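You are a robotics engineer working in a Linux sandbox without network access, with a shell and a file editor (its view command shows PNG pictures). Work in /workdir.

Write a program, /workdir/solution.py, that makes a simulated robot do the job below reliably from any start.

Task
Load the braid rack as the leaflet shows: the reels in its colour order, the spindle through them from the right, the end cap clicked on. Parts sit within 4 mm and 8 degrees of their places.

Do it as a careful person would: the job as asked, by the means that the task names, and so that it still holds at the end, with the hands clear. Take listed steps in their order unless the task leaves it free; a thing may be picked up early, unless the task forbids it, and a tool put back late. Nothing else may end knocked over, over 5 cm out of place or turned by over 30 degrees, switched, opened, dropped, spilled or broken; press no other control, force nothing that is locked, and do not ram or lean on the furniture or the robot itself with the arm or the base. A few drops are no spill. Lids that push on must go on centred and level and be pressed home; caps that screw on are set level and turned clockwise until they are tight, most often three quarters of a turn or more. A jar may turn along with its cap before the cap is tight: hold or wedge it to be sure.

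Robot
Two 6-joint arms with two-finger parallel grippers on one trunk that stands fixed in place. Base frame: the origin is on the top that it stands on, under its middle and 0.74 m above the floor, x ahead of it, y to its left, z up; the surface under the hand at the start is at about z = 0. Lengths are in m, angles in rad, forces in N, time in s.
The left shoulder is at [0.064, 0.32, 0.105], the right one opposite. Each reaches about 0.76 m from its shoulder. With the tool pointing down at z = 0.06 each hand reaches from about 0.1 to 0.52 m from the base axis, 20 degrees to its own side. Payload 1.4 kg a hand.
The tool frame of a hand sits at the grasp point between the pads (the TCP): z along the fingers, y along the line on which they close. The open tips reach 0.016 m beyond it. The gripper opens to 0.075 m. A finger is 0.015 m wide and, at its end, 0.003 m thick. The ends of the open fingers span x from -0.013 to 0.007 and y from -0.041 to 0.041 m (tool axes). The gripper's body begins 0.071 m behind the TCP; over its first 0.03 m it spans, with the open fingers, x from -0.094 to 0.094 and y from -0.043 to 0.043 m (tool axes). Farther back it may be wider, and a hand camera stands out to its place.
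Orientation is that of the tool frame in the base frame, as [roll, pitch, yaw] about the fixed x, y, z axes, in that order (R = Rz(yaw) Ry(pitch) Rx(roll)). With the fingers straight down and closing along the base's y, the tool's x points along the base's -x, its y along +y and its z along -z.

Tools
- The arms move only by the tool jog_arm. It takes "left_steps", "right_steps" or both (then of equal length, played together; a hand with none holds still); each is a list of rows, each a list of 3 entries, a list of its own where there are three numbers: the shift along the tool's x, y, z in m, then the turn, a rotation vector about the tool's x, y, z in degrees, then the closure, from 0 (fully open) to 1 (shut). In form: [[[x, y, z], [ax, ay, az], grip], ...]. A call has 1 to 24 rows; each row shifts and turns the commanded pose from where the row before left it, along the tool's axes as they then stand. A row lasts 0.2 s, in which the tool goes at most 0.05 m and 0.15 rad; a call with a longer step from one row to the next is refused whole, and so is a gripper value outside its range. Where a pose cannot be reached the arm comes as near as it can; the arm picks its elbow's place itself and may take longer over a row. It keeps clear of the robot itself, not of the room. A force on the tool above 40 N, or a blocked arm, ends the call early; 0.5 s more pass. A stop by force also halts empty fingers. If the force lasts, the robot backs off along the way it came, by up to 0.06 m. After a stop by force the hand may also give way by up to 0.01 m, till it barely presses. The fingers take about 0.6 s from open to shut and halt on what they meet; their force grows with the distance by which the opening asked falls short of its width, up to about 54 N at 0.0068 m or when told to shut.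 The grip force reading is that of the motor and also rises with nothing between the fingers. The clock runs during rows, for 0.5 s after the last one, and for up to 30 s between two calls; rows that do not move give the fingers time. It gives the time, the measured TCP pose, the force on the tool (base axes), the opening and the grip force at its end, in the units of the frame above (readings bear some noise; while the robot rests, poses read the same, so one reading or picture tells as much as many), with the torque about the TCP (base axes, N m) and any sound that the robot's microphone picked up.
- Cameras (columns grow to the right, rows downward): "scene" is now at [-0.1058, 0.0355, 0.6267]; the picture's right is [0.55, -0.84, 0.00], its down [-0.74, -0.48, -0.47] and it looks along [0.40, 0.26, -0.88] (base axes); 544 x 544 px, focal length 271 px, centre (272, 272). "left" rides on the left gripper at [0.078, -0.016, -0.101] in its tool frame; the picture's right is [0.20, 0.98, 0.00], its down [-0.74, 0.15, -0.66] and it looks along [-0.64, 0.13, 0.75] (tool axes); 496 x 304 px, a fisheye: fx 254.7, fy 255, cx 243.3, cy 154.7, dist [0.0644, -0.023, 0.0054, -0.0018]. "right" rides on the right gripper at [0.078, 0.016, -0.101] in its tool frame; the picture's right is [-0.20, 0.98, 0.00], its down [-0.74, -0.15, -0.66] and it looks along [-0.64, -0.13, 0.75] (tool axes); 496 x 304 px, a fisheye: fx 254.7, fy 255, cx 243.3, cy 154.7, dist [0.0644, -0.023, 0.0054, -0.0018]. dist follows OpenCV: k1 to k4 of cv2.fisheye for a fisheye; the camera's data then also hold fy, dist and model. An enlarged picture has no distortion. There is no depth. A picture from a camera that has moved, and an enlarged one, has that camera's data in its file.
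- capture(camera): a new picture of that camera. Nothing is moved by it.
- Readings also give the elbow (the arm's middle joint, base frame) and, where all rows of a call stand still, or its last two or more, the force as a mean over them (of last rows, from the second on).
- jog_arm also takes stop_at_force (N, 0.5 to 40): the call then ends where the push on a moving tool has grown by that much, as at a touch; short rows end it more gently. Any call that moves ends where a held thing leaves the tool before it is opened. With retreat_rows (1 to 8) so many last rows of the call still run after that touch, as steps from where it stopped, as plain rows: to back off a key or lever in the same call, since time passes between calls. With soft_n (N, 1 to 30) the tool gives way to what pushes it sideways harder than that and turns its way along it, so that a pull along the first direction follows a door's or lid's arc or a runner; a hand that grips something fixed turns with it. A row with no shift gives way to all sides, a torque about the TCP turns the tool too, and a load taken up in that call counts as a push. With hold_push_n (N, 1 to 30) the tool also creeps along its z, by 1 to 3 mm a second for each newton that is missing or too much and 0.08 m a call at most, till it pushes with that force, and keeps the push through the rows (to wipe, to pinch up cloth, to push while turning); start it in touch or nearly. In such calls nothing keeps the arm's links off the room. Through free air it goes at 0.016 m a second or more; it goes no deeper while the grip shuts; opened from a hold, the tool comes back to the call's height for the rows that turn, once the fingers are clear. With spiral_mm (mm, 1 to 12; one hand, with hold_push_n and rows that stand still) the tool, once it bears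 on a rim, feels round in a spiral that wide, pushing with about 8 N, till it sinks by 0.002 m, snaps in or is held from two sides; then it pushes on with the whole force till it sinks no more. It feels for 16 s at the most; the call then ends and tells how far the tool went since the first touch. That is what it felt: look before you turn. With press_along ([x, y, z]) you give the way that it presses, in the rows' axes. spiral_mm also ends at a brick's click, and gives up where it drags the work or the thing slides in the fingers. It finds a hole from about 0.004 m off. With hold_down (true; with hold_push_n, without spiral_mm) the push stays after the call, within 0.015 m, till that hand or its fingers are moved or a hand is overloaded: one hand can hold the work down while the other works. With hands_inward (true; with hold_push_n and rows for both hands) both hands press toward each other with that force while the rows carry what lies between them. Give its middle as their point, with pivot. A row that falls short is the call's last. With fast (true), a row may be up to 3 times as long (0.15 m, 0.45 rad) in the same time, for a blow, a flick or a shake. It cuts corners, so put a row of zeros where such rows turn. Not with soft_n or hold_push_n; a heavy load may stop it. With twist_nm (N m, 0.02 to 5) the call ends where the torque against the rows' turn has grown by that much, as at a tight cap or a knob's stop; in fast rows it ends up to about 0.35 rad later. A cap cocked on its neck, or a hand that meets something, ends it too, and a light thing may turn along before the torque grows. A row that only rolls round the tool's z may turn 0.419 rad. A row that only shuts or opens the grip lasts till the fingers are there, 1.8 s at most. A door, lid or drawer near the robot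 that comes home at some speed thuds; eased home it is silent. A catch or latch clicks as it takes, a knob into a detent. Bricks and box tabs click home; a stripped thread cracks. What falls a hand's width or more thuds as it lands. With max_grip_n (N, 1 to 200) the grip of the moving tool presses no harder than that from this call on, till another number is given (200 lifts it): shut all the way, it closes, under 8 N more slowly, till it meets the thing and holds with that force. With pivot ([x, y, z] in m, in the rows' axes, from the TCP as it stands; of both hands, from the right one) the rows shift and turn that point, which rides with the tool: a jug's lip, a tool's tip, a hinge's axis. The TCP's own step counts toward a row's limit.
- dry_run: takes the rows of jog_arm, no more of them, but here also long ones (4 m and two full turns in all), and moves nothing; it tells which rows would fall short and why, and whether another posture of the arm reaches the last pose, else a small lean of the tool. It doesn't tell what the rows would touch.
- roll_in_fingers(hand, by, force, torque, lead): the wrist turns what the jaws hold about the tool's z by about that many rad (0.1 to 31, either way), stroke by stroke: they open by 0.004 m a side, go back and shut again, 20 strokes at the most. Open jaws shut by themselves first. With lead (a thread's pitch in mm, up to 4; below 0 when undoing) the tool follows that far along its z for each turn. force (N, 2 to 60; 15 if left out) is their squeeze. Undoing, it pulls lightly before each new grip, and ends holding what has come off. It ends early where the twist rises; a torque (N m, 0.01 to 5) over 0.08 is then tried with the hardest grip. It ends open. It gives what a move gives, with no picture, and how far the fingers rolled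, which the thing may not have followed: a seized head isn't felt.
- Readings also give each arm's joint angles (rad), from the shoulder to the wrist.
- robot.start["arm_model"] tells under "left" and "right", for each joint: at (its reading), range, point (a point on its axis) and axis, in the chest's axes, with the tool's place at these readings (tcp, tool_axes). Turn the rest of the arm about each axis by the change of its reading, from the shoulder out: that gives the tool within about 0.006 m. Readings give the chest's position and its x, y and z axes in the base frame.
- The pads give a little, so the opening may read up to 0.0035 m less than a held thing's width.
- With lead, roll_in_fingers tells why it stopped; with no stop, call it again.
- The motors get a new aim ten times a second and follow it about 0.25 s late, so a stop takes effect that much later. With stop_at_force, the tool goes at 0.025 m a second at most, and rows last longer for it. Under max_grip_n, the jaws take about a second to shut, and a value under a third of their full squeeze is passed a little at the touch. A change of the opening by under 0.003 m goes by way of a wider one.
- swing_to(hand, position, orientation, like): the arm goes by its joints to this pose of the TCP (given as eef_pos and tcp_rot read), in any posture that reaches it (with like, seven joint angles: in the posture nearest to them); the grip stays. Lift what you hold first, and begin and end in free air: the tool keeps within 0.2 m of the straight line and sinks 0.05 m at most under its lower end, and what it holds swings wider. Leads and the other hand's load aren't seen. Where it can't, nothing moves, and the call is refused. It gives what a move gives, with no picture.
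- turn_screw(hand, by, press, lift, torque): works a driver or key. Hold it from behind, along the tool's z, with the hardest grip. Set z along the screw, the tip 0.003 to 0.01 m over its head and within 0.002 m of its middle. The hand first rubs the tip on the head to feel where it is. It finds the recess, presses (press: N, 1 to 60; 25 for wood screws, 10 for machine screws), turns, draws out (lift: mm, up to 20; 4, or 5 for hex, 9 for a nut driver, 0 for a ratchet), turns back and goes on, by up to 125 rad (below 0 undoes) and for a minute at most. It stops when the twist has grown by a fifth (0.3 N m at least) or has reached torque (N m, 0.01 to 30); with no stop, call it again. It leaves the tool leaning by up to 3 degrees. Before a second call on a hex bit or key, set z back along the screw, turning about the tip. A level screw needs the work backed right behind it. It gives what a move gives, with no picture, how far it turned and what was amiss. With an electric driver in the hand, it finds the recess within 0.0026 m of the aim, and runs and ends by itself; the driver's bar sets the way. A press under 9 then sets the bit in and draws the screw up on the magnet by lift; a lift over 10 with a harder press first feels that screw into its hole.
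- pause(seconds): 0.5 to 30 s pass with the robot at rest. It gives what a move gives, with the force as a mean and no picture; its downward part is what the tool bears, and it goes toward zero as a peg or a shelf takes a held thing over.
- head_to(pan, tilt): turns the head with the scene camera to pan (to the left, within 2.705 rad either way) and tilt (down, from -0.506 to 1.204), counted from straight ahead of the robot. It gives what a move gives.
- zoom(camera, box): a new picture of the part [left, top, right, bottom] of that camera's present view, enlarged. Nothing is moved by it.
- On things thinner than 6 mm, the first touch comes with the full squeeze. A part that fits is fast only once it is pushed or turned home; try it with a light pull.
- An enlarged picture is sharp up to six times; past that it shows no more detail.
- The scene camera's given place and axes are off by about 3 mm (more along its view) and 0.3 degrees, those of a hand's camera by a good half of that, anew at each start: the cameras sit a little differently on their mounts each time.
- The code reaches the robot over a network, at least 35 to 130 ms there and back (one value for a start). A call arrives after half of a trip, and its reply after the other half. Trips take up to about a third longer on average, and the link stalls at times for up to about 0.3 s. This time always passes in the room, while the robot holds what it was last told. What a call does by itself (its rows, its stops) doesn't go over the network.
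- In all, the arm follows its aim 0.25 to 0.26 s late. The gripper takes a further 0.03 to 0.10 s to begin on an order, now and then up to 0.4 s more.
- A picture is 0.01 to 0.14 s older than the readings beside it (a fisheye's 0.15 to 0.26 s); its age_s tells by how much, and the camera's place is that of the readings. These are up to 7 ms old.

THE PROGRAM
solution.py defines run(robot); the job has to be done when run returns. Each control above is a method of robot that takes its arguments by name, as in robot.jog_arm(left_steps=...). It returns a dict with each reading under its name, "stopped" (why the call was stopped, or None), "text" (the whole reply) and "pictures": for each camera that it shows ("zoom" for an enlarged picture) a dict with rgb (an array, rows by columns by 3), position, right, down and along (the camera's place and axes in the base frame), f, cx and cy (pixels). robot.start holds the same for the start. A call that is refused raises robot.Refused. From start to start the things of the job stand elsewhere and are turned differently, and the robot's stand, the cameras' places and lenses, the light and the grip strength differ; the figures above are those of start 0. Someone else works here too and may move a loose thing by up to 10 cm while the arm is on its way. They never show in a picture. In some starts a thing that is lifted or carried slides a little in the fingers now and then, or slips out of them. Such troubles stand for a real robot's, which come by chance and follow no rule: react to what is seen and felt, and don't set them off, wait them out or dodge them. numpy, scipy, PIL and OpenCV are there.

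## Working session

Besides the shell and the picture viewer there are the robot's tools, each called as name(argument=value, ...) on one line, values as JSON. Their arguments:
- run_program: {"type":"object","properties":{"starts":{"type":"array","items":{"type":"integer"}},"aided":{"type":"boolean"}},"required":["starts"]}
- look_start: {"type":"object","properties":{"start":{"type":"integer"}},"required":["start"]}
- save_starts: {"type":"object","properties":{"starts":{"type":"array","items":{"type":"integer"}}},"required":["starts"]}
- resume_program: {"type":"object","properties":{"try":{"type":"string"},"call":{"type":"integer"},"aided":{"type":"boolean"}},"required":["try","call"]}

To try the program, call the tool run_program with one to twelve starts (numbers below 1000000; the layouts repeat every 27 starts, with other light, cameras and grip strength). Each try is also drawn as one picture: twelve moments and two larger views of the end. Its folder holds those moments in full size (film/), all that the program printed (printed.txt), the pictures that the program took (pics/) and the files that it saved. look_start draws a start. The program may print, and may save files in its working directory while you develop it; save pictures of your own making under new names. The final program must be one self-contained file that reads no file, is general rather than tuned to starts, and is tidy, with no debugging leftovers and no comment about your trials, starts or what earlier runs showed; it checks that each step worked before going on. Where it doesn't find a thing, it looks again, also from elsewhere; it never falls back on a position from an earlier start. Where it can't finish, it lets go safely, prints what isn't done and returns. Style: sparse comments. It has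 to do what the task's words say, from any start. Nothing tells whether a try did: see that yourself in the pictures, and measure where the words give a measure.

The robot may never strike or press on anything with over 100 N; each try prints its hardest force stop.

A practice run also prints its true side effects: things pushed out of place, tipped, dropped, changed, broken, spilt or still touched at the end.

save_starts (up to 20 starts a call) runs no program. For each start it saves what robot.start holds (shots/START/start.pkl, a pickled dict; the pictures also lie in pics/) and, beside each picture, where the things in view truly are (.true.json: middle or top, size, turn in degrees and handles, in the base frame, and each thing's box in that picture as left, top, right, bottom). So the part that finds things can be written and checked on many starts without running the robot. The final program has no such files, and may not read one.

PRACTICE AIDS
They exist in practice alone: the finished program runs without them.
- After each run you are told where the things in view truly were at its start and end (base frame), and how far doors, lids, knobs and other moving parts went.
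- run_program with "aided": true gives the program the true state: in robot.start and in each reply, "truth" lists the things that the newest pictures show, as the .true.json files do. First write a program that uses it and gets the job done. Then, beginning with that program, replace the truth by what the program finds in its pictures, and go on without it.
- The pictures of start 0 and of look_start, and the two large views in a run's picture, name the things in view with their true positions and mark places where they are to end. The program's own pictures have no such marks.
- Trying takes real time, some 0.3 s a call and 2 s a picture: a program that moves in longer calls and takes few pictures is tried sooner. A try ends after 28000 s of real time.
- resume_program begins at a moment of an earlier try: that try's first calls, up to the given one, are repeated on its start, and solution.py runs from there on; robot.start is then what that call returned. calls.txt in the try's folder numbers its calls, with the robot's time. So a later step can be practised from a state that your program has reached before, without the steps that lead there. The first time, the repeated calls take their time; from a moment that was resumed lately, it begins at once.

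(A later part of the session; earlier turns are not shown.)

```bash
cd /workdir; cat dev/p9_debug.py; echo ------; cat dev/x11.py; echo -----; cat dev/x12.py; echo ----; cat dev/lg.sh; echo ----
```

```text
# ---------------------------------------------------------------- DEBUG (development only)
import pickle, time, traceback, inspect
from PIL import Image
np.set_printoptions(precision=1, suppress=True, linewidth=200)
_log = open('log.txt', 'w')
JOB = None
def say(*a):
    print(*a, file=_log, flush=True)
def sx(x): return np.r_[x[:3] / MM, x[3:] / DEG]
def ps(T): return f'{T[:3, 3] / MM} ax{np.degrees(np.array([np.arctan2(-T[0, 1], T[1, 1]), np.arcsin(np.clip(T[2, 1], -1, 1))]))}'
def who():
    return '<'.join(f.function for f in inspect.stack(0)[2:6] if f.function not in ('<module>', 'run', 'wrapped', '<genexpr>'))
def draw(view, items, scale=1.5, gamma=0.8):
    im = cv2.resize((255 * (view.rgb / 255.) ** gamma).astype(np.uint8), None, fx=scale, fy=scale, interpolation=cv2.INTER_CUBIC)
    for shape, T in items:
        P, uv, n = view.outline(shape, T)
        if not len(P): continue
        gap, st = view.nearest_edges(uv, n, 2.5)
        for u, m, g, s in zip(uv, n, gap, st):
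            t = np.array([-m[1], m[0]]) * 1.5; a = ((u - t + .5) * scale - .5) * 16; b = ((u + t + .5) * scale - .5) * 16
            cv2.line(im, tuple(a.astype(int).tolist()), tuple(b.astype(int).tolist()), (0, 255, 255) if abs(g) < 1 and s > .3 else (255, 0, 255), 1, cv2.LINE_AA, 4)
    return im
_search = search; _n = [0]
NAMES = {id(RACK): 'rack', id(REEL): 'reel', id(CAP): 'cap', id(SPINDLE): 'spindle'}
def search(shape, view, guesses, doubt, *a, **k):
    views = [view]; t = time.process_time(); fit = _search(shape, view, guesses, doubt, *a, **k); _n[0] += 1
    nm = NAMES.get(id(shape), 'other')
    sd = sx(np.sqrt(np.diag(np.linalg.inv(fit.info + np.linalg.inv(doubt)))))
    say(f'  fit{_n[0]:03d} {nm} call{getattr(views[0], "call", 0)} share {fit.share:.2f} sup {fit.support:.0f} chi {fit.surprise:.0f} d{sx(offset(guesses[0], fit.pose))} sd{sd} at {ps(fit.pose)} {time.process_time() - t:.1f}s {who()}')
    Image.fromarray(np.hstack([cv2.resize(draw(v, [(shape, fit.pose)]), (744, 744)) for v in views])).save(f'fit{_n[0]:03d}_{nm}.jpg', quality=85)
    pickle.dump(dict(views=[dict(call=getattr(v, 'call', 0), size=v.size, pose=v.pose, screens=[(NAMES.get(id(s), getattr(s, 'gap', None)), T, m) for s, T, m in v.screens]) for v in views], guesses=guesses, doubt=doubt, shape=nm, pose=fit.pose, a=a, k=k), open(f'fit{_n[0]:03d}.pkl', 'wb'))
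    return fit
_hand_shape = hand_shape
def hand_shape(gap):
    s = _hand_shape(gap); s.gap = gap; return s
_zoom = zoom
def zoom(robot, *a, **k):
    v = _zoom(robot, *a, **k); v.call = robot.n; return v
_shrunk = View.shrunk
def shrunk(self, k):
    v = _shrunk(self, k); v.call = getattr(self, 'call', 0); return v
View.shrunk = shrunk
class Spy:
    def __init__(s, robot): s.robot = robot; s.start = robot.start; s.n = 0; s.Refused = robot.Refused
    def __getattr__(s, name):
        def wrapped(**k):
            s.n += 1
            r = getattr(s.robot, name)(**k)
            if name not in ('zoom', 'capture'):
                ex = [x for x in r['text'].split('\n') if not x.startswith(('left_', 'right_', 'chest', 'head', 'time_s', 'left joints', 'right joints'))]
                if ex or r.get('stopped'): say('  !!', s.n, r.get('stopped'), ex)
            if 'left_steps' in k and 'right_steps' in k: say(s.n, 'both', *[f"{a[0]} {np.array(r[a + '_eef_pos']) / MM} {np.degrees(r[a + '_tcp_rot'])} F{np.array(r[a + '_wrist_force'])}" for a in ('left', 'right')])
            if 'truth' in r and name == 'zoom':
                now = {(t['name'], tuple(t['centre']), t.get('yaw') if abs(t.get('tilt') - 90) > 3 else 0, t.get('tilt')) for t in r['truth'] if t['name'] in ('braid reel', 'steel spindle', 'end cap', 'braid rack')}
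                new = now - s.__dict__.setdefault('seen', set()); s.seen |= now
                if new: say('  truth', s.n, *sorted(new))
            return r
        return wrapped
_play = Arm.play
def play(self, aims, *a, **k):
    ok = False
    try:
        _play(self, aims, *a, **k); ok = True
    finally:
        lag = offset(self.read, self.command)
        say(f'{self.robot.n} t{self.reply["time_s"]} {self.side[0]} {who()} tcp{self.tool[:3, 3] / MM} lag{self.read[:3, :3] @ lag[:3] / MM}{self.read[:3, :3] @ lag[3:] / DEG} F{self.force} gap {self.gap / MM:.1f} gf {self.reply[self.side + "_gripper_force"]} {k or ""} {"" if ok else "STOPPED"}')
Arm.play = play
_settle = Arm.settle
def settle(self, goal, within, point):
    miss = lambda: apply(goal, point) - apply(self.tool, point)
    _settle(self, goal, within, point)
    say('   settled', bool(np.linalg.norm(miss()) < within), miss() / MM, offset(self.tool, goal)[3:] / DEG)
Arm.settle = settle
_best = best_of
def best_of(options, *r):
    t = time.process_time(); b = _best(options, *r)
    g = b[1][1] if len(b[1]) > 1 else b[1][0]
    say(f'  PLAN cost {b[0]:.1f} of {len(options)} in {time.process_time() - t:.1f}s', 'grip', apply(g, PAD) / MM, 'z', g[:3, 2] * 100, 'x', g[:3, 0] * 100, [round(f(*b[1]), 1) for f in r]); return b
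_check = Job.check_hold
def check_hold(self, arm, name, fresh=False):
    try: _check(self, arm, name, fresh)
    finally:
        g = inv(arm.part) @ arm.tool
        say(f'  HOLD {name} {between(g[1, :3], self.grip[1, :3]) / DEG:.1f}deg', (apply(g, PAD) - apply(self.grip, PAD)) / MM)
Job.check_hold = check_hold
def checkpoint(job, name):
    st = dict(job={k: v for k, v in job.__dict__.items() if k not in ('robot', 'left', 'right', 'scene')}, n=job.robot.n, scene=job.scene, arms={a.side: {k: v for k, v in a.__dict__.items() if k != 'robot'} for a in (job.left, job.right)})
    st['scene'] = job.scene.__dict__
    pickle.dump(st, open(f'ck_{name}.pkl', 'wb')); say('##### checkpoint', name, 'call', job.robot.n)
def restore(robot, f):
    st = pickle.load(open(f, 'rb')); job = Job.__new__(Job); job.robot = robot; job.__dict__.update(st['job']); robot.n = st['n']
    job.scene = View.__new__(View); job.scene.__dict__.update(st['scene'])
    for side, d in st['arms'].items():
        a = Arm.__new__(Arm); a.__dict__.update(d); a.robot = robot; setattr(job, side, a)
    return job
------
_run = run
def run(robot):
    try:
        _run(Spy(robot))
    except Exception:
        say(traceback.format_exc()); print(traceback.format_exc()[-400:])
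    _log.flush(); print(*[l.strip()[:70] for l in open('log.txt') if l.startswith(('TROUBLE', '##'))and 'TROUBLE' in l], sep=' | ')
-----
def run(robot):
    robot = Spy(robot); job = restore(robot, '/workdir/runs/022_start108/ck_cap.pkl')
    def truth(tag):
        r = robot.capture(camera='scene')
        r2 = robot.capture(camera='left')
        T = {t['name']: t for t in r['truth'] + r2['truth'] if t['name'] in ('steel spindle', 'end cap', 'braid rack')}
        say('TRUTH', tag, *[(k[-6:], t['centre'], t.get('yaw'), t.get('tilt')) for k, t in sorted(T.items())])
    self = job
    arm, home = self.left, self.on_rack(CAP_HOME, HOLE_HEIGHT - 0.4 * MM)
    touch = along(home, 13 * MM)
    truth('start')
    self.pick(arm, 'cap', raised(grip_on(-10, 2 * MM), 3.5 * MM), 24 * MM, 200, 0.4)
    arm.travel(arm.tool_for(raised(along(touch, 0.016), 0.04)))
    self.see_held(arm, 'cap', True)
    self.approach(arm, 'cap', touch, MOUTH)
    truth('lined')
    self.slide(arm, 'cap', along(home, 2 * MM), MOUTH)
    truth('on')
    checkpoint(job, 'on')
    self.right.take(arm.reply)
    axis = self.rack[:3, 1]
    aims = {arm: arm.per_newton(way, arm.part[:3, 3]) for arm, way in ((self.left, -axis), (self.right, axis))}
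    for f in (4, 11, 16, 22, 26):
        reply = self.robot.jog_arm(**{arm.side + '_steps': arm.rows([aim(f)] * 3, 0.05) for arm, aim in aims.items()})
        for arm in aims: arm.take(reply)
        truth(f)
        if f == 16:
            for a in (self.left, self.right):
                Image.fromarray(a.look(apply(a.tool, np.array([[-.03, -.03, 0], [.03, .03, .02]]))).rgb).save(f'sq_{a.side}.png')
        if 'heard' in reply['text'] or reply['stopped']: break
    reply = self.robot.jog_arm(**{arm.side + '_steps': arm.rows([aim(f) for f in (15, 10, 5, 0, 0)], 0.05) for arm, aim in aims.items()})
    truth('end')
----
#!/bin/sh
# lg.sh RUN [from] : condensed log
python3 - "$@" <<'P'
import sys,re,glob
d=glob.glob('/workdir/runs/'+sys.argv[1]+'*')[0];lo=int(sys.argv[2]) if len(sys.argv)>2 else 0;hi=int(sys.argv[3]) if len(sys.argv)>3 else 10**6;n=0;out=[];pat=sys.argv[4] if len(sys.argv)>4 else "."
for l in open(d+'/log.txt'):
    m=re.match(r'(\d+) t',l)
    if m:n=int(m.group(1))
    if not lo<=n<=hi or 'settle' in l and 'settled False' not in l:continue
    if 'truth' in l[:9]:
        l=re.sub(r"\('braid reel', \(0.289, [0-9.]+, 0.041\)[^)]*\)|\('braid reel', \(0.259, [0-9.]+, 0.05[78]\)[^)]*\)|\('end cap', \(0.154, 0.45, 0.033\)[^)]*\)",'',l);l=re.sub(' +',' ',l)
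        if '(' not in l:continue
    l=re.sub(r' sd\[[^]]*\]| [0-9.]+s (observe|measure).*|<_run_code| gf [0-9.]+','',l);l=re.sub(r"<(<lambda>|attempt|work)| at .*?(?= [0-9.]+s|$)","",l) if "fit" not in l[:6] else re.sub(r" [0-9.]+s .*","",l);l=re.sub(r'(?<=\S) +',' ',l).replace('[ ','[')
    out.append(l.rstrip()[:160])
out=[l for l in out if re.search(pat,l)];print("\n".join(out[:55]));len(out)>55 and print("...",len(out))
P
----
```

```bash
cd /workdir; sed -n 258,300p dev/p5_job.py; cat dev/p3_arm.py
```

```text
    """Takes parts up, carries them, pushes them along and sets them down."""

    def __init__(self, robot):
        super().__init__(robot)
        self.grip, self.failures = None, 0

    def room(self, name, points):
        return min(KINDS[n].shape.distance(apply(inv(T), points)) for n, T in self.parts.items() if n != name)

    def crowding(self, arm, name, pose, grip):
        """The cost of the hand's want of room, if it held a part by this grip at this pose."""
        P = apply(pose @ grip, hand_points(arm, KINDS[name].width))
        floor = min(self.rack[2, 3], KINDS[name].shape.heights(pose).min())
        room = min(P[:, 2].min() - floor, self.room(name, P)) / MM
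        return max(4 - room, 0) + max(-room, 0)

    def strain(self, arm, tool):
        """The cost of the joints' want of leeway at and over this pose."""
        return 50 * max(0.05 - min(arm.solve(raised(tool, h))[1] for h in (0, 0.04)), 0)

    def depot(self, name, yaw=0):
        """A place for a part on the stretch of board that the spindle comes in over, which has to be clear."""
        return self.on_rack(-0.22, KINDS[name].width / 2) @ frame(R=rot(EZ * yaw * DEG))

    def plan(self, arm, name, goal):
        """How to turn a part's frame and how to grip it there, and whether that grip also suits the goal."""
        kind, pose = KINDS[name], self.parts[name]
        anywhere = along(self.depot(name), -1.0)
        upright = inv(pose) @ axis_frame(pose[:3, 3], pose[:3, 1])
        turns = [upright @ side @ frame(R=rot(EY * roll * DEG)) for roll in range(0, 360, 15)
                 for side in (np.eye(4), FLIP)[:1 + (name in COLOURS)]]
        options = [(cost + 6 * abs(tool[2, 1]), (turn, grip, there))
                   for grips, there in ((kind.grips, goal), (kind.makeshifts, anywhere)) for cost, grip in grips
                   for turn in turns for tool in [pose @ turn @ grip] if tool[2, 2] < -0.55]
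        cost, choice = best_of(options, lambda turn, grip, there: self.crowding(arm, name, there, grip),
                               lambda turn, grip, there: self.crowding(arm, name, pose @ turn, grip),
                               lambda turn, grip, there: self.strain(arm, pose @ turn @ grip),
                               lambda turn, grip, there: self.strain(arm, goal @ grip) if there is goal else 0)
        if cost > 35:
            raise Trouble('the hand cannot get at it')
        return choice[0], choice[1], choice[2] is goal

    def clearance(self, arm, tool, name=None):


# ---------------------------------------------------------------- arms

PAD = np.array([-2.5, 0, 9]) * MM
OPEN, BLOCKED = 75.2 * MM, 8.0


class Trouble(Exception):
    """A step that did not work."""


class Arm:
    """An arm whose poses are true ones: what its readings are off by is learnt from its camera."""

    # Errors of the joints' zeros, of their play, of the camera's mount, of the arm's foot and of the held part.
    OFFSET, PLAY, MOUNT, FOOT, HOLD = (slice(k, k + 6) for k in range(0, 30, 6))
    PLAY_SIZE = 0.22 * DEG
    BACKLASH = np.array([0.05, 0, 0, 0.1, 0.2, 0.28]) * DEG
    STIFFNESS = np.array([250, 250, 250, 17.5, 15, 10])
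    MARGIN = np.array([0.05, 0.05, 0.3, 0.06, 0.05, 0.05])

    def __init__(self, robot, side):
        self.robot, self.side, start = robot, side, robot.start
        model = start['arm_model'][side]
        chest = frame(start['chest position'], np.transpose(start['chest axes']))
        self.real = np.linalg.norm(model['axis'], axis=1) > 0.5
        self.at, self.limits = np.array(model['at'])[self.real], np.array(model['range'])[self.real].T
        self.pivots = apply(chest, model['point'])[self.real]
        self.axes = unit(model['axis'] @ chest[:3, :3].T)[self.real]
        self.home = chest @ frame(model['tcp'], Rotation.from_matrix(np.transpose(model['tool_axes'])).as_matrix())
        self.errors = np.zeros(30)
        self.doubt = block_diag(np.eye(6) * (2 * DEG) ** 2, np.eye(6) * self.PLAY_SIZE ** 2,
                                spread(1.8, 0.2), spread(6, 0.6), spread(0, 0))
        self.q, self.slack, self.grip, self.hold = self.at, np.zeros(6), 0.0, np.eye(4)
        self.clicked = False
        self.take(start)
        self.command = self.read
        self.lens = start['pictures'][side]
        self.mount = inv(self.read) @ View(self.lens).pose

    def take(self, reply):
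        q = np.array(reply[self.side + '_joint angles'])[self.real]
        travel = np.abs(q - self.q)
        kept = np.ones(30)
        kept[self.PLAY] = np.exp(-travel / 0.05)
        fresh = (1 - kept ** 2) * self.PLAY_SIZE ** 2
        fresh[self.OFFSET] = (0.4 * DEG) ** 2 * travel.max()
        self.errors, self.doubt = self.errors * kept, self.doubt * np.outer(kept, kept) + np.diag(fresh)
        self.slack = np.clip(self.slack - (q - self.q), -self.BACKLASH, self.BACKLASH)
        self.q, self.reply = q, reply
        self.read = frame(reply[self.side + '_eef_pos'],
                          Rotation.from_euler('xyz', reply[self.side + '_tcp_rot']).as_matrix())
        self.rounding = inv(self.forward(q)[0]) @ self.read
        self.gap, self.force = reply[self.side + '_finger_gap'], np.array(reply[self.side + '_wrist_force'])
        for sound in re.findall('snap|click|pop', ' '.join(re.findall('heard.*', reply.get('text', '')))):
            self.clicked = sound != 'pop'

    def forward(self, q):
        """The tool's pose at these joint angles, and its Jacobian."""
        T, lines = np.eye(4), []
        for pivot, axis, angle in zip(self.pivots, self.axes, q - self.at):
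            lines.append((apply(T, pivot), T[:3, :3] @ axis))
            R = rot(axis * angle)
            T = T @ frame(pivot - R @ pivot, R)
        T = T @ self.home
        pivots, axes = np.swapaxes(lines, 0, 1)
        return T, np.c_[np.cross(axes, T[:3, 3] - pivots), axes].T

    def true_pose(self, q, errors=None):
        errors = self.errors if errors is None else errors
        q = q + errors[self.OFFSET] + errors[self.PLAY] + self.slack
        return nudged(np.eye(4), errors[self.FOOT]) @ self.forward(q)[0]

    def reach(self, pose, q, low, high):
        """From q on, the joint angles within bounds that come nearest to a pose, its place counting most.

        Also tells how far they stay from the bounds (below 0: how far the pose is out of reach)."""
        q, weight = np.clip(q, low, high), np.repeat([1, 0.01], 3)
        for _ in range(30):
            T, J = self.forward(q)
            miss = np.r_[pose[:3, 3] - T[:3, 3], rotvec(pose[:3, :3] @ T[:3, :3].T)]
            step = lsq_linear(np.r_[J * weight[:, None], 3e-4 * np.eye(6)], np.r_[miss * weight, np.zeros(6)],
                              (low - q, high - q), 'bvls').x
            if np.abs(step).max() < 3e-5:
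                break
            q = q + step * min(1, 0.4 / np.abs(step).max())
        return q, min((q - low).min(), (high - q).min()) - 20 * np.linalg.norm(miss[:3]) - np.linalg.norm(miss[3:])

    def solve(self, goal):
        """The joint readings for a true pose, and their leeway."""
        goal = inv(nudged(np.eye(4), self.errors[self.FOOT])) @ goal
        bearing = [np.arctan2(*(T[1::-1, 3] - self.pivots[0, 1::-1])) for T in (goal, self.home)]
        q = np.r_[self.at[0] + (bearing[0] - bearing[1]) * self.axes[0, 2], self.at[1:5], 0]
        error = self.errors[self.OFFSET] + self.errors[self.PLAY] + self.slack
        q, leeway = self.reach(goal, q, self.limits[0] + self.MARGIN + error, self.limits[1] - self.MARGIN + error)
        return q - error, leeway

    def tool_by(self, errors):
        return self.true_pose(self.q, errors) @ self.rounding

    def camera_by(self, errors):
        return self.tool_by(errors) @ nudged(self.mount, errors[self.MOUNT])

    def part_by(self, errors):
        return self.tool_by(errors) @ nudged(self.hold, errors[self.HOLD])

    tool = property(lambda self: self.tool_by(self.errors))
    camera = property(lambda self: self.camera_by(self.errors))
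    part = property(lambda self: self.part_by(self.errors))
    holds = property(lambda self: self.grip == 1 and self.gap > 15 * MM)

    def carry(self, pose, doubt):
        """Takes it that the hand holds a round part at about this pose; the doubt is that at the pads."""
        self.hold = inv(self.tool) @ axis_frame(pose[:3, 3], pose[:3, 1], -self.tool[:3, 2])
        lever = np.eye(6)
        lever[:3, 3:] = np.cross(np.eye(3), apply(inv(self.hold), PAD))
        self.errors[self.HOLD] = self.doubt[self.HOLD] = self.doubt[:, self.HOLD] = 0
        self.doubt[self.HOLD, self.HOLD] = lever @ doubt @ lever.T

    def tool_for(self, pose):
        """The tool's pose that brings the held part to this one."""
        return pose @ inv(self.hold @ nudged(np.eye(4), self.errors[self.HOLD] * (1, 1, 1, 1, 0, 1)))

    def rows(self, aims, pace):
        """Rows that take the commanded pose through the aims, given as the readings would give them."""
        rows = []
        for aim in aims:
            q, leeway = self.reach(aim, self.q, self.limits[0] + self.MARGIN / 2, self.limits[1] - self.MARGIN / 2)
            aim = aim if leeway > 0 else self.forward(q)[0]
            x = offset(self.command, aim)
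            n = int(max(np.linalg.norm(x[:3]) / pace, np.linalg.norm(x[3:]) / min(5 * pace, 0.14))) + 1
            rows += [[(rot(-x[3:] * k / n) @ x[:3] / n).tolist(), (x[3:] / n / DEG).tolist(), self.grip]
                     for k in range(n)]
            self.command = aim
        return rows

    def play(self, aims, pace=0.035, **options):
        rows = self.rows(aims + aims[-1:], pace)
        for k in range(0, len(rows), 24):
            follow(self.robot.jog_arm(**{self.side + '_steps': rows[k:k + 24]}, **options), self)

    def halt(self):
        """Makes the pose at which the arm stands the commanded one."""
        self.command, read = self.read, self.reply
        with contextlib.suppress(self.robot.Refused):
            self.take(self.robot.swing_to(hand=self.side, position=read[self.side + '_eef_pos'],
                                          orientation=read[self.side + '_tcp_rot'],
                                          like=read[self.side + '_joint angles']))

    def aim(self, goal):
        return self.forward(self.solve(goal)[0])[0]

    def move(self, goal, pace=0.02, **options):
        self.play([self.aim(goal)], pace, **options)

    def travel(self, goal):
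        """Swings over to a far pose by the joints, its height changing evenly."""
        q, z = self.solve(goal)[0], self.tool[2, 3]
        n, aims = int(np.abs(q - self.q).max() / 0.12) + 1, []
        for s in np.arange(1, n + 1) / n:
            T = self.true_pose(self.q + s * (q - self.q))
            T[2, 3] = z + s * (goal[2, 3] - z)
            aims.append(self.aim(T))
        self.play(aims, 0.045)

    def settle(self, goal, within, point):
        """Works against the joints' friction till a point that rides on the tool is where the goal has it."""
        q, leeway = self.solve(goal)
        goal = goal if leeway > 0 else self.true_pose(q)
        for _ in range(5):
            x, miss = offset(self.tool, goal), apply(goal, point) - apply(self.tool, point)
            there = np.linalg.norm(miss) < within and np.linalg.norm(x[3:]) < 0.6 * DEG
            if there or -unit(miss) @ self.force > BLOCKED:
                return
            self.play([nudged(self.command, 0.75 * x)])

    def nudge(self, shift, point):
        """Shifts a point on the tool by the three big joints alone; the wrist, which has most play, stays put."""
        T, J = self.forward(self.q)
        lever = T[:3, :3] @ point
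        step = J[:, :3] @ np.linalg.solve(J[:3, :3] + np.cross(J[3:, :3].T, lever).T, shift)
        self.play([frame(self.command[:3, 3] + step[:3], rot(step[3:]) @ self.command[:3, :3])])

    def per_newton(self, way, point):
        """The commanded pose, as a function of the force with which the tool is to push at a point from here."""
        q, command, (T, J) = self.q, self.command, self.forward(self.q)
        give = J.T @ np.r_[way, np.cross(point - self.tool[:3, 3], way)] / self.STIFFNESS
        return lambda force: self.forward(q + force * give)[0] @ inv(T) @ command

    def lag(self, way):
        return way @ (self.command[:3, 3] - self.read[:3, 3])

    def set_grip(self, gap, **options):
        self.grip = float(np.clip(1 - gap / OPEN, 0, 1))
        self.play([self.command], **options)

    def pixel(self, X):
        C = apply(inv(self.camera), X)
        across = np.linalg.norm(C[..., :2], axis=-1, keepdims=True) + 1e-9
        angle = np.arctan2(across, C[..., 2:]).clip(0, 1.4)
        angle *= np.polyval(np.r_[self.lens['dist'][::-1], 1], angle ** 2)
        return C[..., :2] * angle / across * self.lens['f'] + (self.lens['cx'], self.lens['cy'])

    def look(self, points, border=6):
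        """An enlarged picture that holds the points, as far as the camera's view does."""
        view = zoom(self.robot, self.side, self.pixel(points), border, self.lens['rgb'].shape)
        view.pose = self.camera
        return view

    def observe(self, view, shape, place, least=0.5, blur=spread(0.25, 0.15)):
        """Kalman step: a thing whose pose is place(errors) is sought in a view, and the errors are corrected."""
        own, pose, now = view.source == self.side, place(self.errors), self.camera

        def seeming(errors):
            return now @ inv(self.camera_by(errors)) @ place(errors) if own else place(errors)
        H = np.transpose([offset(pose, seeming(self.errors + d)) / 1e-5 for d in np.eye(30) * 1e-5])
        doubt = H @ self.doubt @ H.T + blur
        rough = np.sqrt(np.trace(doubt[3:, 3:])) > 2 * DEG
        fit = search(shape, view, [pose], doubt, *((60, 10, 10) if rough else (8, 3, 3)))
        if fit.share < least or fit.support < 15:
            return False
        gain = self.doubt @ H.T
        self.errors = self.errors + gain @ np.linalg.solve(doubt, offset(pose, fit.pose))
        self.doubt = self.doubt - gain @ fit.info @ np.linalg.inv(np.eye(6) + doubt @ fit.info) @ gain.T
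        self.doubt = (self.doubt + self.doubt.T) / 2
        return True


def follow(reply, *arms):
    """Takes the readings after a move of these arms, which must have come to its end."""
    for arm in arms:
        arm.take(reply)
    if reply['stopped'] or re.search('short|out of reach', reply['text']):
        for arm in arms:
            arm.halt()
        raise Trouble('a move ended early: %s' % (reply['stopped'] or 'out of reach'))


def zoom(robot, camera, uv, border, shape):
    """The enlarged square of a camera's view that holds the pixels."""
    size = np.array(shape[1::-1])
    low, high = uv.min(0).clip(0, size), uv.max(0).clip(0, size)
    half = np.clip((high - low).max() / 2 + border, size.max() / 12, size.min() / 2)
    middle = np.clip((low + high) / 2, half, size - half)
    box = np.r_[middle - half, middle + half].round().astype(int).tolist()
    return View(robot.zoom(camera=camera, box=box)['pictures']['zoom'], camera)
```

```bash
cd /workdir; cat dev/p1_geom.py dev/p4_find.py
```

```text
"""Loads the braid rack: reels in the leaflet's order, spindle from the right, end cap from the left."""
import collections
import contextlib
import itertools
import re

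import cv2
import numpy as np
from scipy import ndimage
from scipy.linalg import block_diag
from scipy.optimize import lsq_linear
from scipy.spatial import ConvexHull
from scipy.spatial.transform import Rotation

MM = 0.001
DEG = np.pi / 180
EX, EY, EZ = np.eye(3)


# ---------------------------------------------------------------- frames

def unit(v):
    return v / (np.linalg.norm(v, axis=-1, keepdims=True) + 1e-12)


def rot(v):
    return cv2.Rodrigues(np.asarray(v, float))[0]


def rotvec(R):
    return Rotation.from_matrix(R).as_rotvec()


def frame(p=(0, 0, 0), R=None):
    T = np.eye(4)
    T[:3, 3] = p
    if R is not None:
        T[:3, :3] = R
    return T


def inv(T):
    return frame(-T[:3, :3].T @ T[:3, 3], T[:3, :3].T)


def apply(T, P):
    return np.asarray(P) @ T[:3, :3].T + T[:3, 3]


def shifted(T, d):
    return frame(T[:3, 3] + d, T[:3, :3])


def nudged(T, x):
    """T moved by a shift and a rotation vector given in its own axes."""
    return T @ frame(x[:3], rot(x[3:]))


def offset(A, B):
    D = inv(A) @ B
    return np.r_[D[:3, 3], rotvec(D[:3, :3])]


def axis_frame(p, axis, up=EZ):
    """Frame with y along the axis and z as near to up as can be."""
    y = unit(np.asarray(axis, float))
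    x = np.cross(y, up)
    x = unit(x if np.linalg.norm(x) > 0.05 else np.cross(y, EY))
    return frame(p, np.c_[x, y, np.cross(x, y)])


def raised(T, height):
    return shifted(T, EZ * height)


def along(T, distance):
    return shifted(T, T[:3, 1] * distance)


def between(a, b):
    return np.arccos(np.clip(a @ b, -1, 1))


def spread(shift_mm, turn_deg):
    """Covariance of a pose, in its own axes."""
    return np.diag(np.square(np.r_[np.ones(3) * shift_mm * MM, np.ones(3) * turn_deg * DEG]))


# ---------------------------------------------------------------- shapes

class Shape:
    """Edges to look for and convex solids that hide them; lengths are given in mm."""

    def __init__(self):
        self.creases = np.zeros((0, 13))
        self.barrels = []
        self.solids = []

    def solid(self, corners):
        planes = ConvexHull(np.asarray(corners, float) * MM).equations
        self.solids.append(np.unique(planes.round(6), axis=0))

    def crease(self, P, tangent, n1, n2, radius=0.0):
        parts = [np.broadcast_to(a, P.shape) for a in (P * MM, tangent, n1, n2)]
        self.creases = np.r_[self.creases, np.c_[(*parts, np.full(len(P), radius * MM))]]

    def line(self, a, b, n1, n2, radius=0.0, count=None):
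        a, b = np.array(a, float), np.array(b, float)
        n = count or max(1, round(np.linalg.norm(b - a) / 4))
        s = (np.arange(n)[:, None] + 0.5) / n
        self.crease(a + s * (b - a), unit(b - a), unit(np.array(n1, float)), unit(np.array(n2, float)), radius)

    def box(self, xs, ys, zs, radius=0.0, upright=True):
        """A box that stands on something: its top and upright edges."""
        self.solid(list(itertools.product(xs, ys, zs)))
        x0, x1, y0, y1 = min(xs) + radius, max(xs) - radius, min(ys) + radius, max(ys) - radius
        top = zs[1] - radius
        for x, n in ((x0, -EX), (x1, EX)):
            self.line((x, y0, top), (x, y1, top), n, EZ, radius)
        for y, n in ((y0, -EY), (y1, EY)):
            self.line((x0, y, top), (x1, y, top), n, EZ, radius)
            for x, m in ((x0, -EX), (x1, EX)) if upright else ():
                self.line((x, y, zs[0] + 2), (x, y, top), n, m, radius)

    def ring(self, y, r, n1, n2, count=32, centre=(0, 0, 0)):
        """A circle about y; n1 and n2 are the (radial, axial) normals of the faces that meet in it."""
        a = (np.arange(count) + 0.5) * 2 * np.pi / count
        out = np.c_[np.cos(a), 0 * a, np.sin(a)]
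        self.crease(out * r + EY * y + centre, np.cross(out, EY),
                    unit(out * n1[0] + EY * n1[1]), unit(out * n2[0] + EY * n2[1]))

    def barrel(self, ys, rs, count=0):
        """A cylinder or cone about y, with so many points on each of its two outlines."""
        a = np.arange(16) * np.pi / 8
        self.solid([(r * np.cos(t), y, r * np.sin(t)) for y, r in zip(ys, rs) for t in a])
        if count:
            s = (np.arange(count) + 0.5) / count
            self.barrels.append((np.interp(s, (0, 1), ys) * MM, np.interp(s, (0, 1), rs) * MM,
                                 (rs[1] - rs[0]) / (ys[1] - ys[0])))

    def edges(self, eye):
        """Points and tangents of the edges that face an eye, and which of them face it at all."""
        P, tangent, n1, n2, radius = np.split(self.creases, (3, 6, 9, 12), axis=1)
        sight = unit(eye - P)
        f1, f2 = (n1 * sight).sum(1), (n2 * sight).sum(1)
        side = unit(np.cross(tangent, sight))
        side *= np.sign((side * (n1 + n2)).sum(1))[:, None]
        P = P + radius * np.where((f1 * f2 < 0)[:, None], side, unit(n1 + n2))
        points, tangents, facing = [P], [tangent], [np.maximum(f1, f2) > 0.03]
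        far = np.hypot(eye[0], eye[2]) + 1e-9
        for y, r, slope in self.barrels:
            c = (r + slope * (eye[1] - y)) / far
            for sign in (-1, 1):
                a = np.arctan2(eye[2], eye[0]) + sign * np.arccos(np.clip(c, -1, 1))
                out = np.c_[np.cos(a), 0 * a, np.sin(a)]
                points.append(out * r[:, None] + EY * y[:, None])
                tangents.append(unit(EY + slope * out))
                facing.append(np.abs(c) < 0.98)
        return np.vstack(points), np.vstack(tangents), np.hstack(facing)

    def hides(self, eye, P, margin=-0.3 * MM):
        """Which points lie behind the solids, these being grown by the margin."""
        hidden = np.zeros(len(P), bool)
        for planes in self.solids:
            a = planes[:, :3] @ eye + planes[:, 3] - margin
            b = (P - eye) @ planes[:, :3].T
            t = -a / np.where(np.abs(b) < 1e-12, 1e-12, b)
            enter = np.where(b < 0, t, 0).max(1).clip(0)
            leave = np.where(b >= 0, t, 1).min(1).clip(None, 1)
            hidden |= enter < leave
        return hidden

    def distance(self, P):
        return min((P @ planes[:, :3].T + planes[:, 3]).max(1).min() for planes in self.solids)

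    def heights(self, T):
        return apply(T, self.creases[:, :3])[:, 2]

    def corners(self):
        """The corners of a box round the shape."""
        P = self.creases[:, :3]
        return np.array(list(itertools.product(*zip(P.min(0), P.max(0)))))


# Parts have their axis along y; the rack's origin is under its middle, the others' at their middles.
RACK_HALF, RACK_INSIDE, POCKET_PITCH = 90 * MM, 76 * MM, 31 * MM
HOLE_HEIGHT, SEAT_HEIGHT = 46.6 * MM, 45.2 * MM
REEL_RADIUS, REEL_HALF = 26.5 * MM, 13 * MM
SPINDLE_HALF, KNOB_LENGTH, CAP_HALF = 109 * MM, 24 * MM, 12 * MM
SPINDLE_HOME, CAP_HOME = SPINDLE_HALF - KNOB_LENGTH - RACK_HALF, 103 * MM


def rack_shape():
    s = Shape()
    s.box((-45.3, 45.3), (-90, 90), (0, 15), 0.8)
    s.box((-42.6, -37.5), (-76, 76), (15, 24), 0.5, upright=False)
    for k in (-1, 1):
        s.box((-26, 26), (k * 76, k * 90), (15, 68), 0.8)
        for y, n in ((90, k), (76, -k)):
            s.ring(k * y, 4.5, (0, n), (0, n), 16, (0, 0, HOLE_HEIGHT / MM))
        s.box((k * 16, k * 24), (-76, 76), (15, 24), upright=False)
        s.box((k * 45.8, k * 56.1), (-20, 20), (0, 6.7), 0.8, upright=False)
        s.box((-20, 20), (k * 90.6, k * 101.1), (0, 6.7), 0.8, upright=False)
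    for y in np.arange(-1.5, 2) * POCKET_PITCH / MM:
        s.solid([(x, y + d, z) for x in (-24, 24) for d, z in ((-1.5, 15), (1.5, 15), (-1.5, 31), (1.5, 31), (0, 35))])
        s.line((-24, y, 35.1), (24, y, 35.1), (0, 1, 1), (0, -1, 1))
    return s


def reel_shape():
    s = Shape()
    for k in (-1, 1):
        s.ring(k * 12.9, 26.5, (1, 0), (0, k), 48)
        s.ring(k * 11.45, 26.5, (1, 0), (0, -k), 48)
        s.ring(k * 12.9, 7, (0, k), (0, k), 16)
        s.barrel((k * 11.45, k * 12.9), (26.5, 26.5))
    s.barrel((-11.45, 11.45), (24.9, 24.9), 6)
    return s


def cap_shape():
    s = Shape()
    s.barrel((-12, -11), (11, 12))
    s.barrel((-11, 9), (12, 12), 10)
    s.barrel((9, 12), (12, 9), 2)
    s.ring(-12, 5.2, (0, -1), (0, -1), 12)
    s.ring(-12, 11, (0, -1), (1, -1))
    s.ring(-11, 12, (1, 0), (1, -1))
    s.ring(9, 12, (1, 0), (1, 1))
    s.ring(12, 9, (0, 1), (1, 1))
    return s


def spindle_shape():
    s = Shape()
    s.barrel((-109, -106), (8, 12), 2)
    s.barrel((-106, -86.7), (12, 12), 8)
    s.barrel((-86.7, -85.2), (12, 10.6))
    s.barrel((-85.2, 106.5), (3.95, 3.95), 40)
    s.barrel((106.5, 109), (3.95, 2.4), 2)
    s.ring(-109, 8, (0, -1), (3, -4), 12)
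    s.ring(-106, 12, (1, 0), (3, -4), 36)
    s.ring(-86.7, 12, (1, 0), (1, 1), 36)
    s.ring(106.5, 3.95, (1, 0), (5, 3), 28)
    s.ring(109, 2.4, (0, 1), (5, 3), 8)
    return s


def hand_shape(gap):
    """The fingers and the gripper's body, in the tool frame."""
    s = Shape()
    for k in (-1, 1):
        def at(x, thick, z):
            return x, k * (gap / MM / 2 + thick), z
        out = k * EY
        s.line(at(-8, 0, 14), at(-42.5, 1.3, -28), -out, (-1, 0, 1), count=14)
        s.line(at(-4.4, 0, 16), at(5.2, 0, 16), -out, EZ, count=3)
        s.line(at(6.7, 0.5, 16), at(6.7, 2.5, 16), EZ, EX, count=2)
        s.line(at(6.7, 3.1, 14), at(7, 7.5, -11.3), out, EX, count=10)
        s.line(at(7, 7.5, -11.3), at(7.3, 23.4, -50), out, EX, count=12)
        knee = [at(6.7, 1, -11.3), at(6.7, 7.2, -11.3), at(-28, 1.2, -11.3), at(-28, 3, -11.3)]
        s.solid(knee + [at(x, t, 15.7) for x in (-5.9, 6.4) for t in (0.3, 2.5)])
        s.solid(knee + [at(x, t, -64) for x in (-70, 7) for t in (2, 24)] + [at(7, 23, -50)])
    s.solid(list(itertools.product((-94, 12), (-48, 48), (-140, -63))))
    return s


RACK, REEL, CAP, SPINDLE = rack_shape(), reel_shape(), cap_shape(), spindle_shape()


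# ---------------------------------------------------------------- finding things by colour

COLOURS = ('red', 'yellow', 'green', 'blue', 'pink')

# Log of red to green, of blue to green and of brightness, each against the work board's wood: middle and width.
TINTS = {
    'red': ((0.85, 0.34, -0.8), (0.2, 0.15, 0.5)),
    'yellow': ((0.12, -0.62, -0.5), (0.13, 0.22, 0.5)),
    'green': ((-0.72, -0.15, -0.9), (0.25, 0.17, 0.5)),
    'blue': ((-0.62, 0.68, -0.9), (0.25, 0.2, 0.5)),
    'pink': ((0.36, 0.34, -0.3), (0.14, 0.12, 0.4)),
    'rack': ((0.22, -0.02, -0.75), (0.11, 0.13, 0.4)),
    'cap': ((-0.27, 0.29, -1.55), (0.2, 0.12, 0.45)),
    'spindle': ((-0.12, 0.22, -0.1), (0.1, 0.11, 0.45)),
    'paper': ((-0.1, 0.22, 0.3), (0.08, 0.09, 0.2)),
}
CELL = 2 * MM
TABLE = np.stack(np.meshgrid(np.arange(0, 0.56, CELL), np.arange(-0.4, 0.85, CELL), 0.0, indexing='ij'), -1)[:, :, 0]


def tints(rgb):
    L = np.log(np.asarray(rgb, np.float32) + 15)
    return np.stack([L[..., 0] - L[..., 1], L[..., 2] - L[..., 1], L.mean(-1)], -1)


def board_tint(tint):
    """The tint of the bright, warm surface among these: the work board."""
    warm = tint[(tint[:, 0] > -0.03) & (np.abs(tint[:, 0] - tint[:, 1] - 0.53) < 0.31)]
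    return np.median(warm[warm[:, 2] > np.median(warm[:, 2]) - 0.1], 0) if len(warm) else np.array([0.1, -0.25, 5])


def likeness(tint, name):
    middle, width = TINTS[name]
    return np.exp(-0.5 * np.square(np.square((tint - middle) / width).sum(-1)) / 4).astype(np.float32)


def peaks(score, apart, count, least):
    found = np.argwhere((score == ndimage.maximum_filter(score, apart)) & (score > least))
    return sorted(map(tuple, found), key=lambda p: -score[p])[:count]


def spots(like, width, length, count=3):
    """Places and headings at which a map of the table holds a patch of this size, the best first."""
    r = int(0.6 * length / CELL) + 8
    x, y = np.mgrid[-r:r + 1, -r:r + 1] * CELL
    yaws, scores = np.arange(-90, 90, 4 if length > 2 * width - CELL else 180) * DEG, []
    for yaw in yaws:
        out = np.maximum(np.abs(x * np.cos(yaw) + y * np.sin(yaw)) - width / 2,
                         np.abs(y * np.cos(yaw) - x * np.sin(yaw)) - length / 2)
        inside, round_it = out <= 0, (out > 0.2 * width) & (out < 0.2 * width + 10 * MM)
        scores.append(cv2.filter2D(like, -1, inside / inside.sum() - 1.4 * round_it / round_it.sum()))
    best = np.argmax(scores, 0)
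    return [(TABLE[p], yaws[best[p]]) for p in peaks(cv2.GaussianBlur(np.max(scores, 0), (0, 0), 1), r, count, 0.15)]


def printed_places(tint):
    """Pixels round which there is much print on paper."""
    paper = cv2.morphologyEx(likeness(tint, 'paper'), cv2.MORPH_CLOSE, np.ones((21, 21)))
    ink = cv2.morphologyEx(tint[..., 2], cv2.MORPH_BLACKHAT, np.ones((21, 21))).clip(0, 0.6)
    return [np.array(p[::-1]) for p in peaks(cv2.GaussianBlur(paper * ink, (0, 0), 20), 60, 3, 0.01)]


def colour_rows(tint):
    """The orders, from left to right, of all rows of five touching reels that are drawn on paper."""
    paper = likeness(tint, 'paper') > 0.3
    drawn = ndimage.binary_fill_holes(paper) & ~paper
    like = np.array([cv2.GaussianBlur(likeness(tint, c) * drawn, (0, 0), 2.5) for c in COLOURS])
    ends = sorted((p[::-1] for m in like for p in peaks(m, 15, 8, 0.25)))
    rows = []
    for a, b in itertools.combinations(np.array(ends), 2):
        u, v = np.linspace(a, b, 21).round().astype(int).T
        bands = like[:, v[::5], u[::5]]
        order = bands.argmax(0)
        if len(set(order)) == 5 and bands.max(0).min() > 0.4 and drawn[v, u].mean() > 0.9:
            rows.append([COLOURS[k] for k in order])
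    return rows
```

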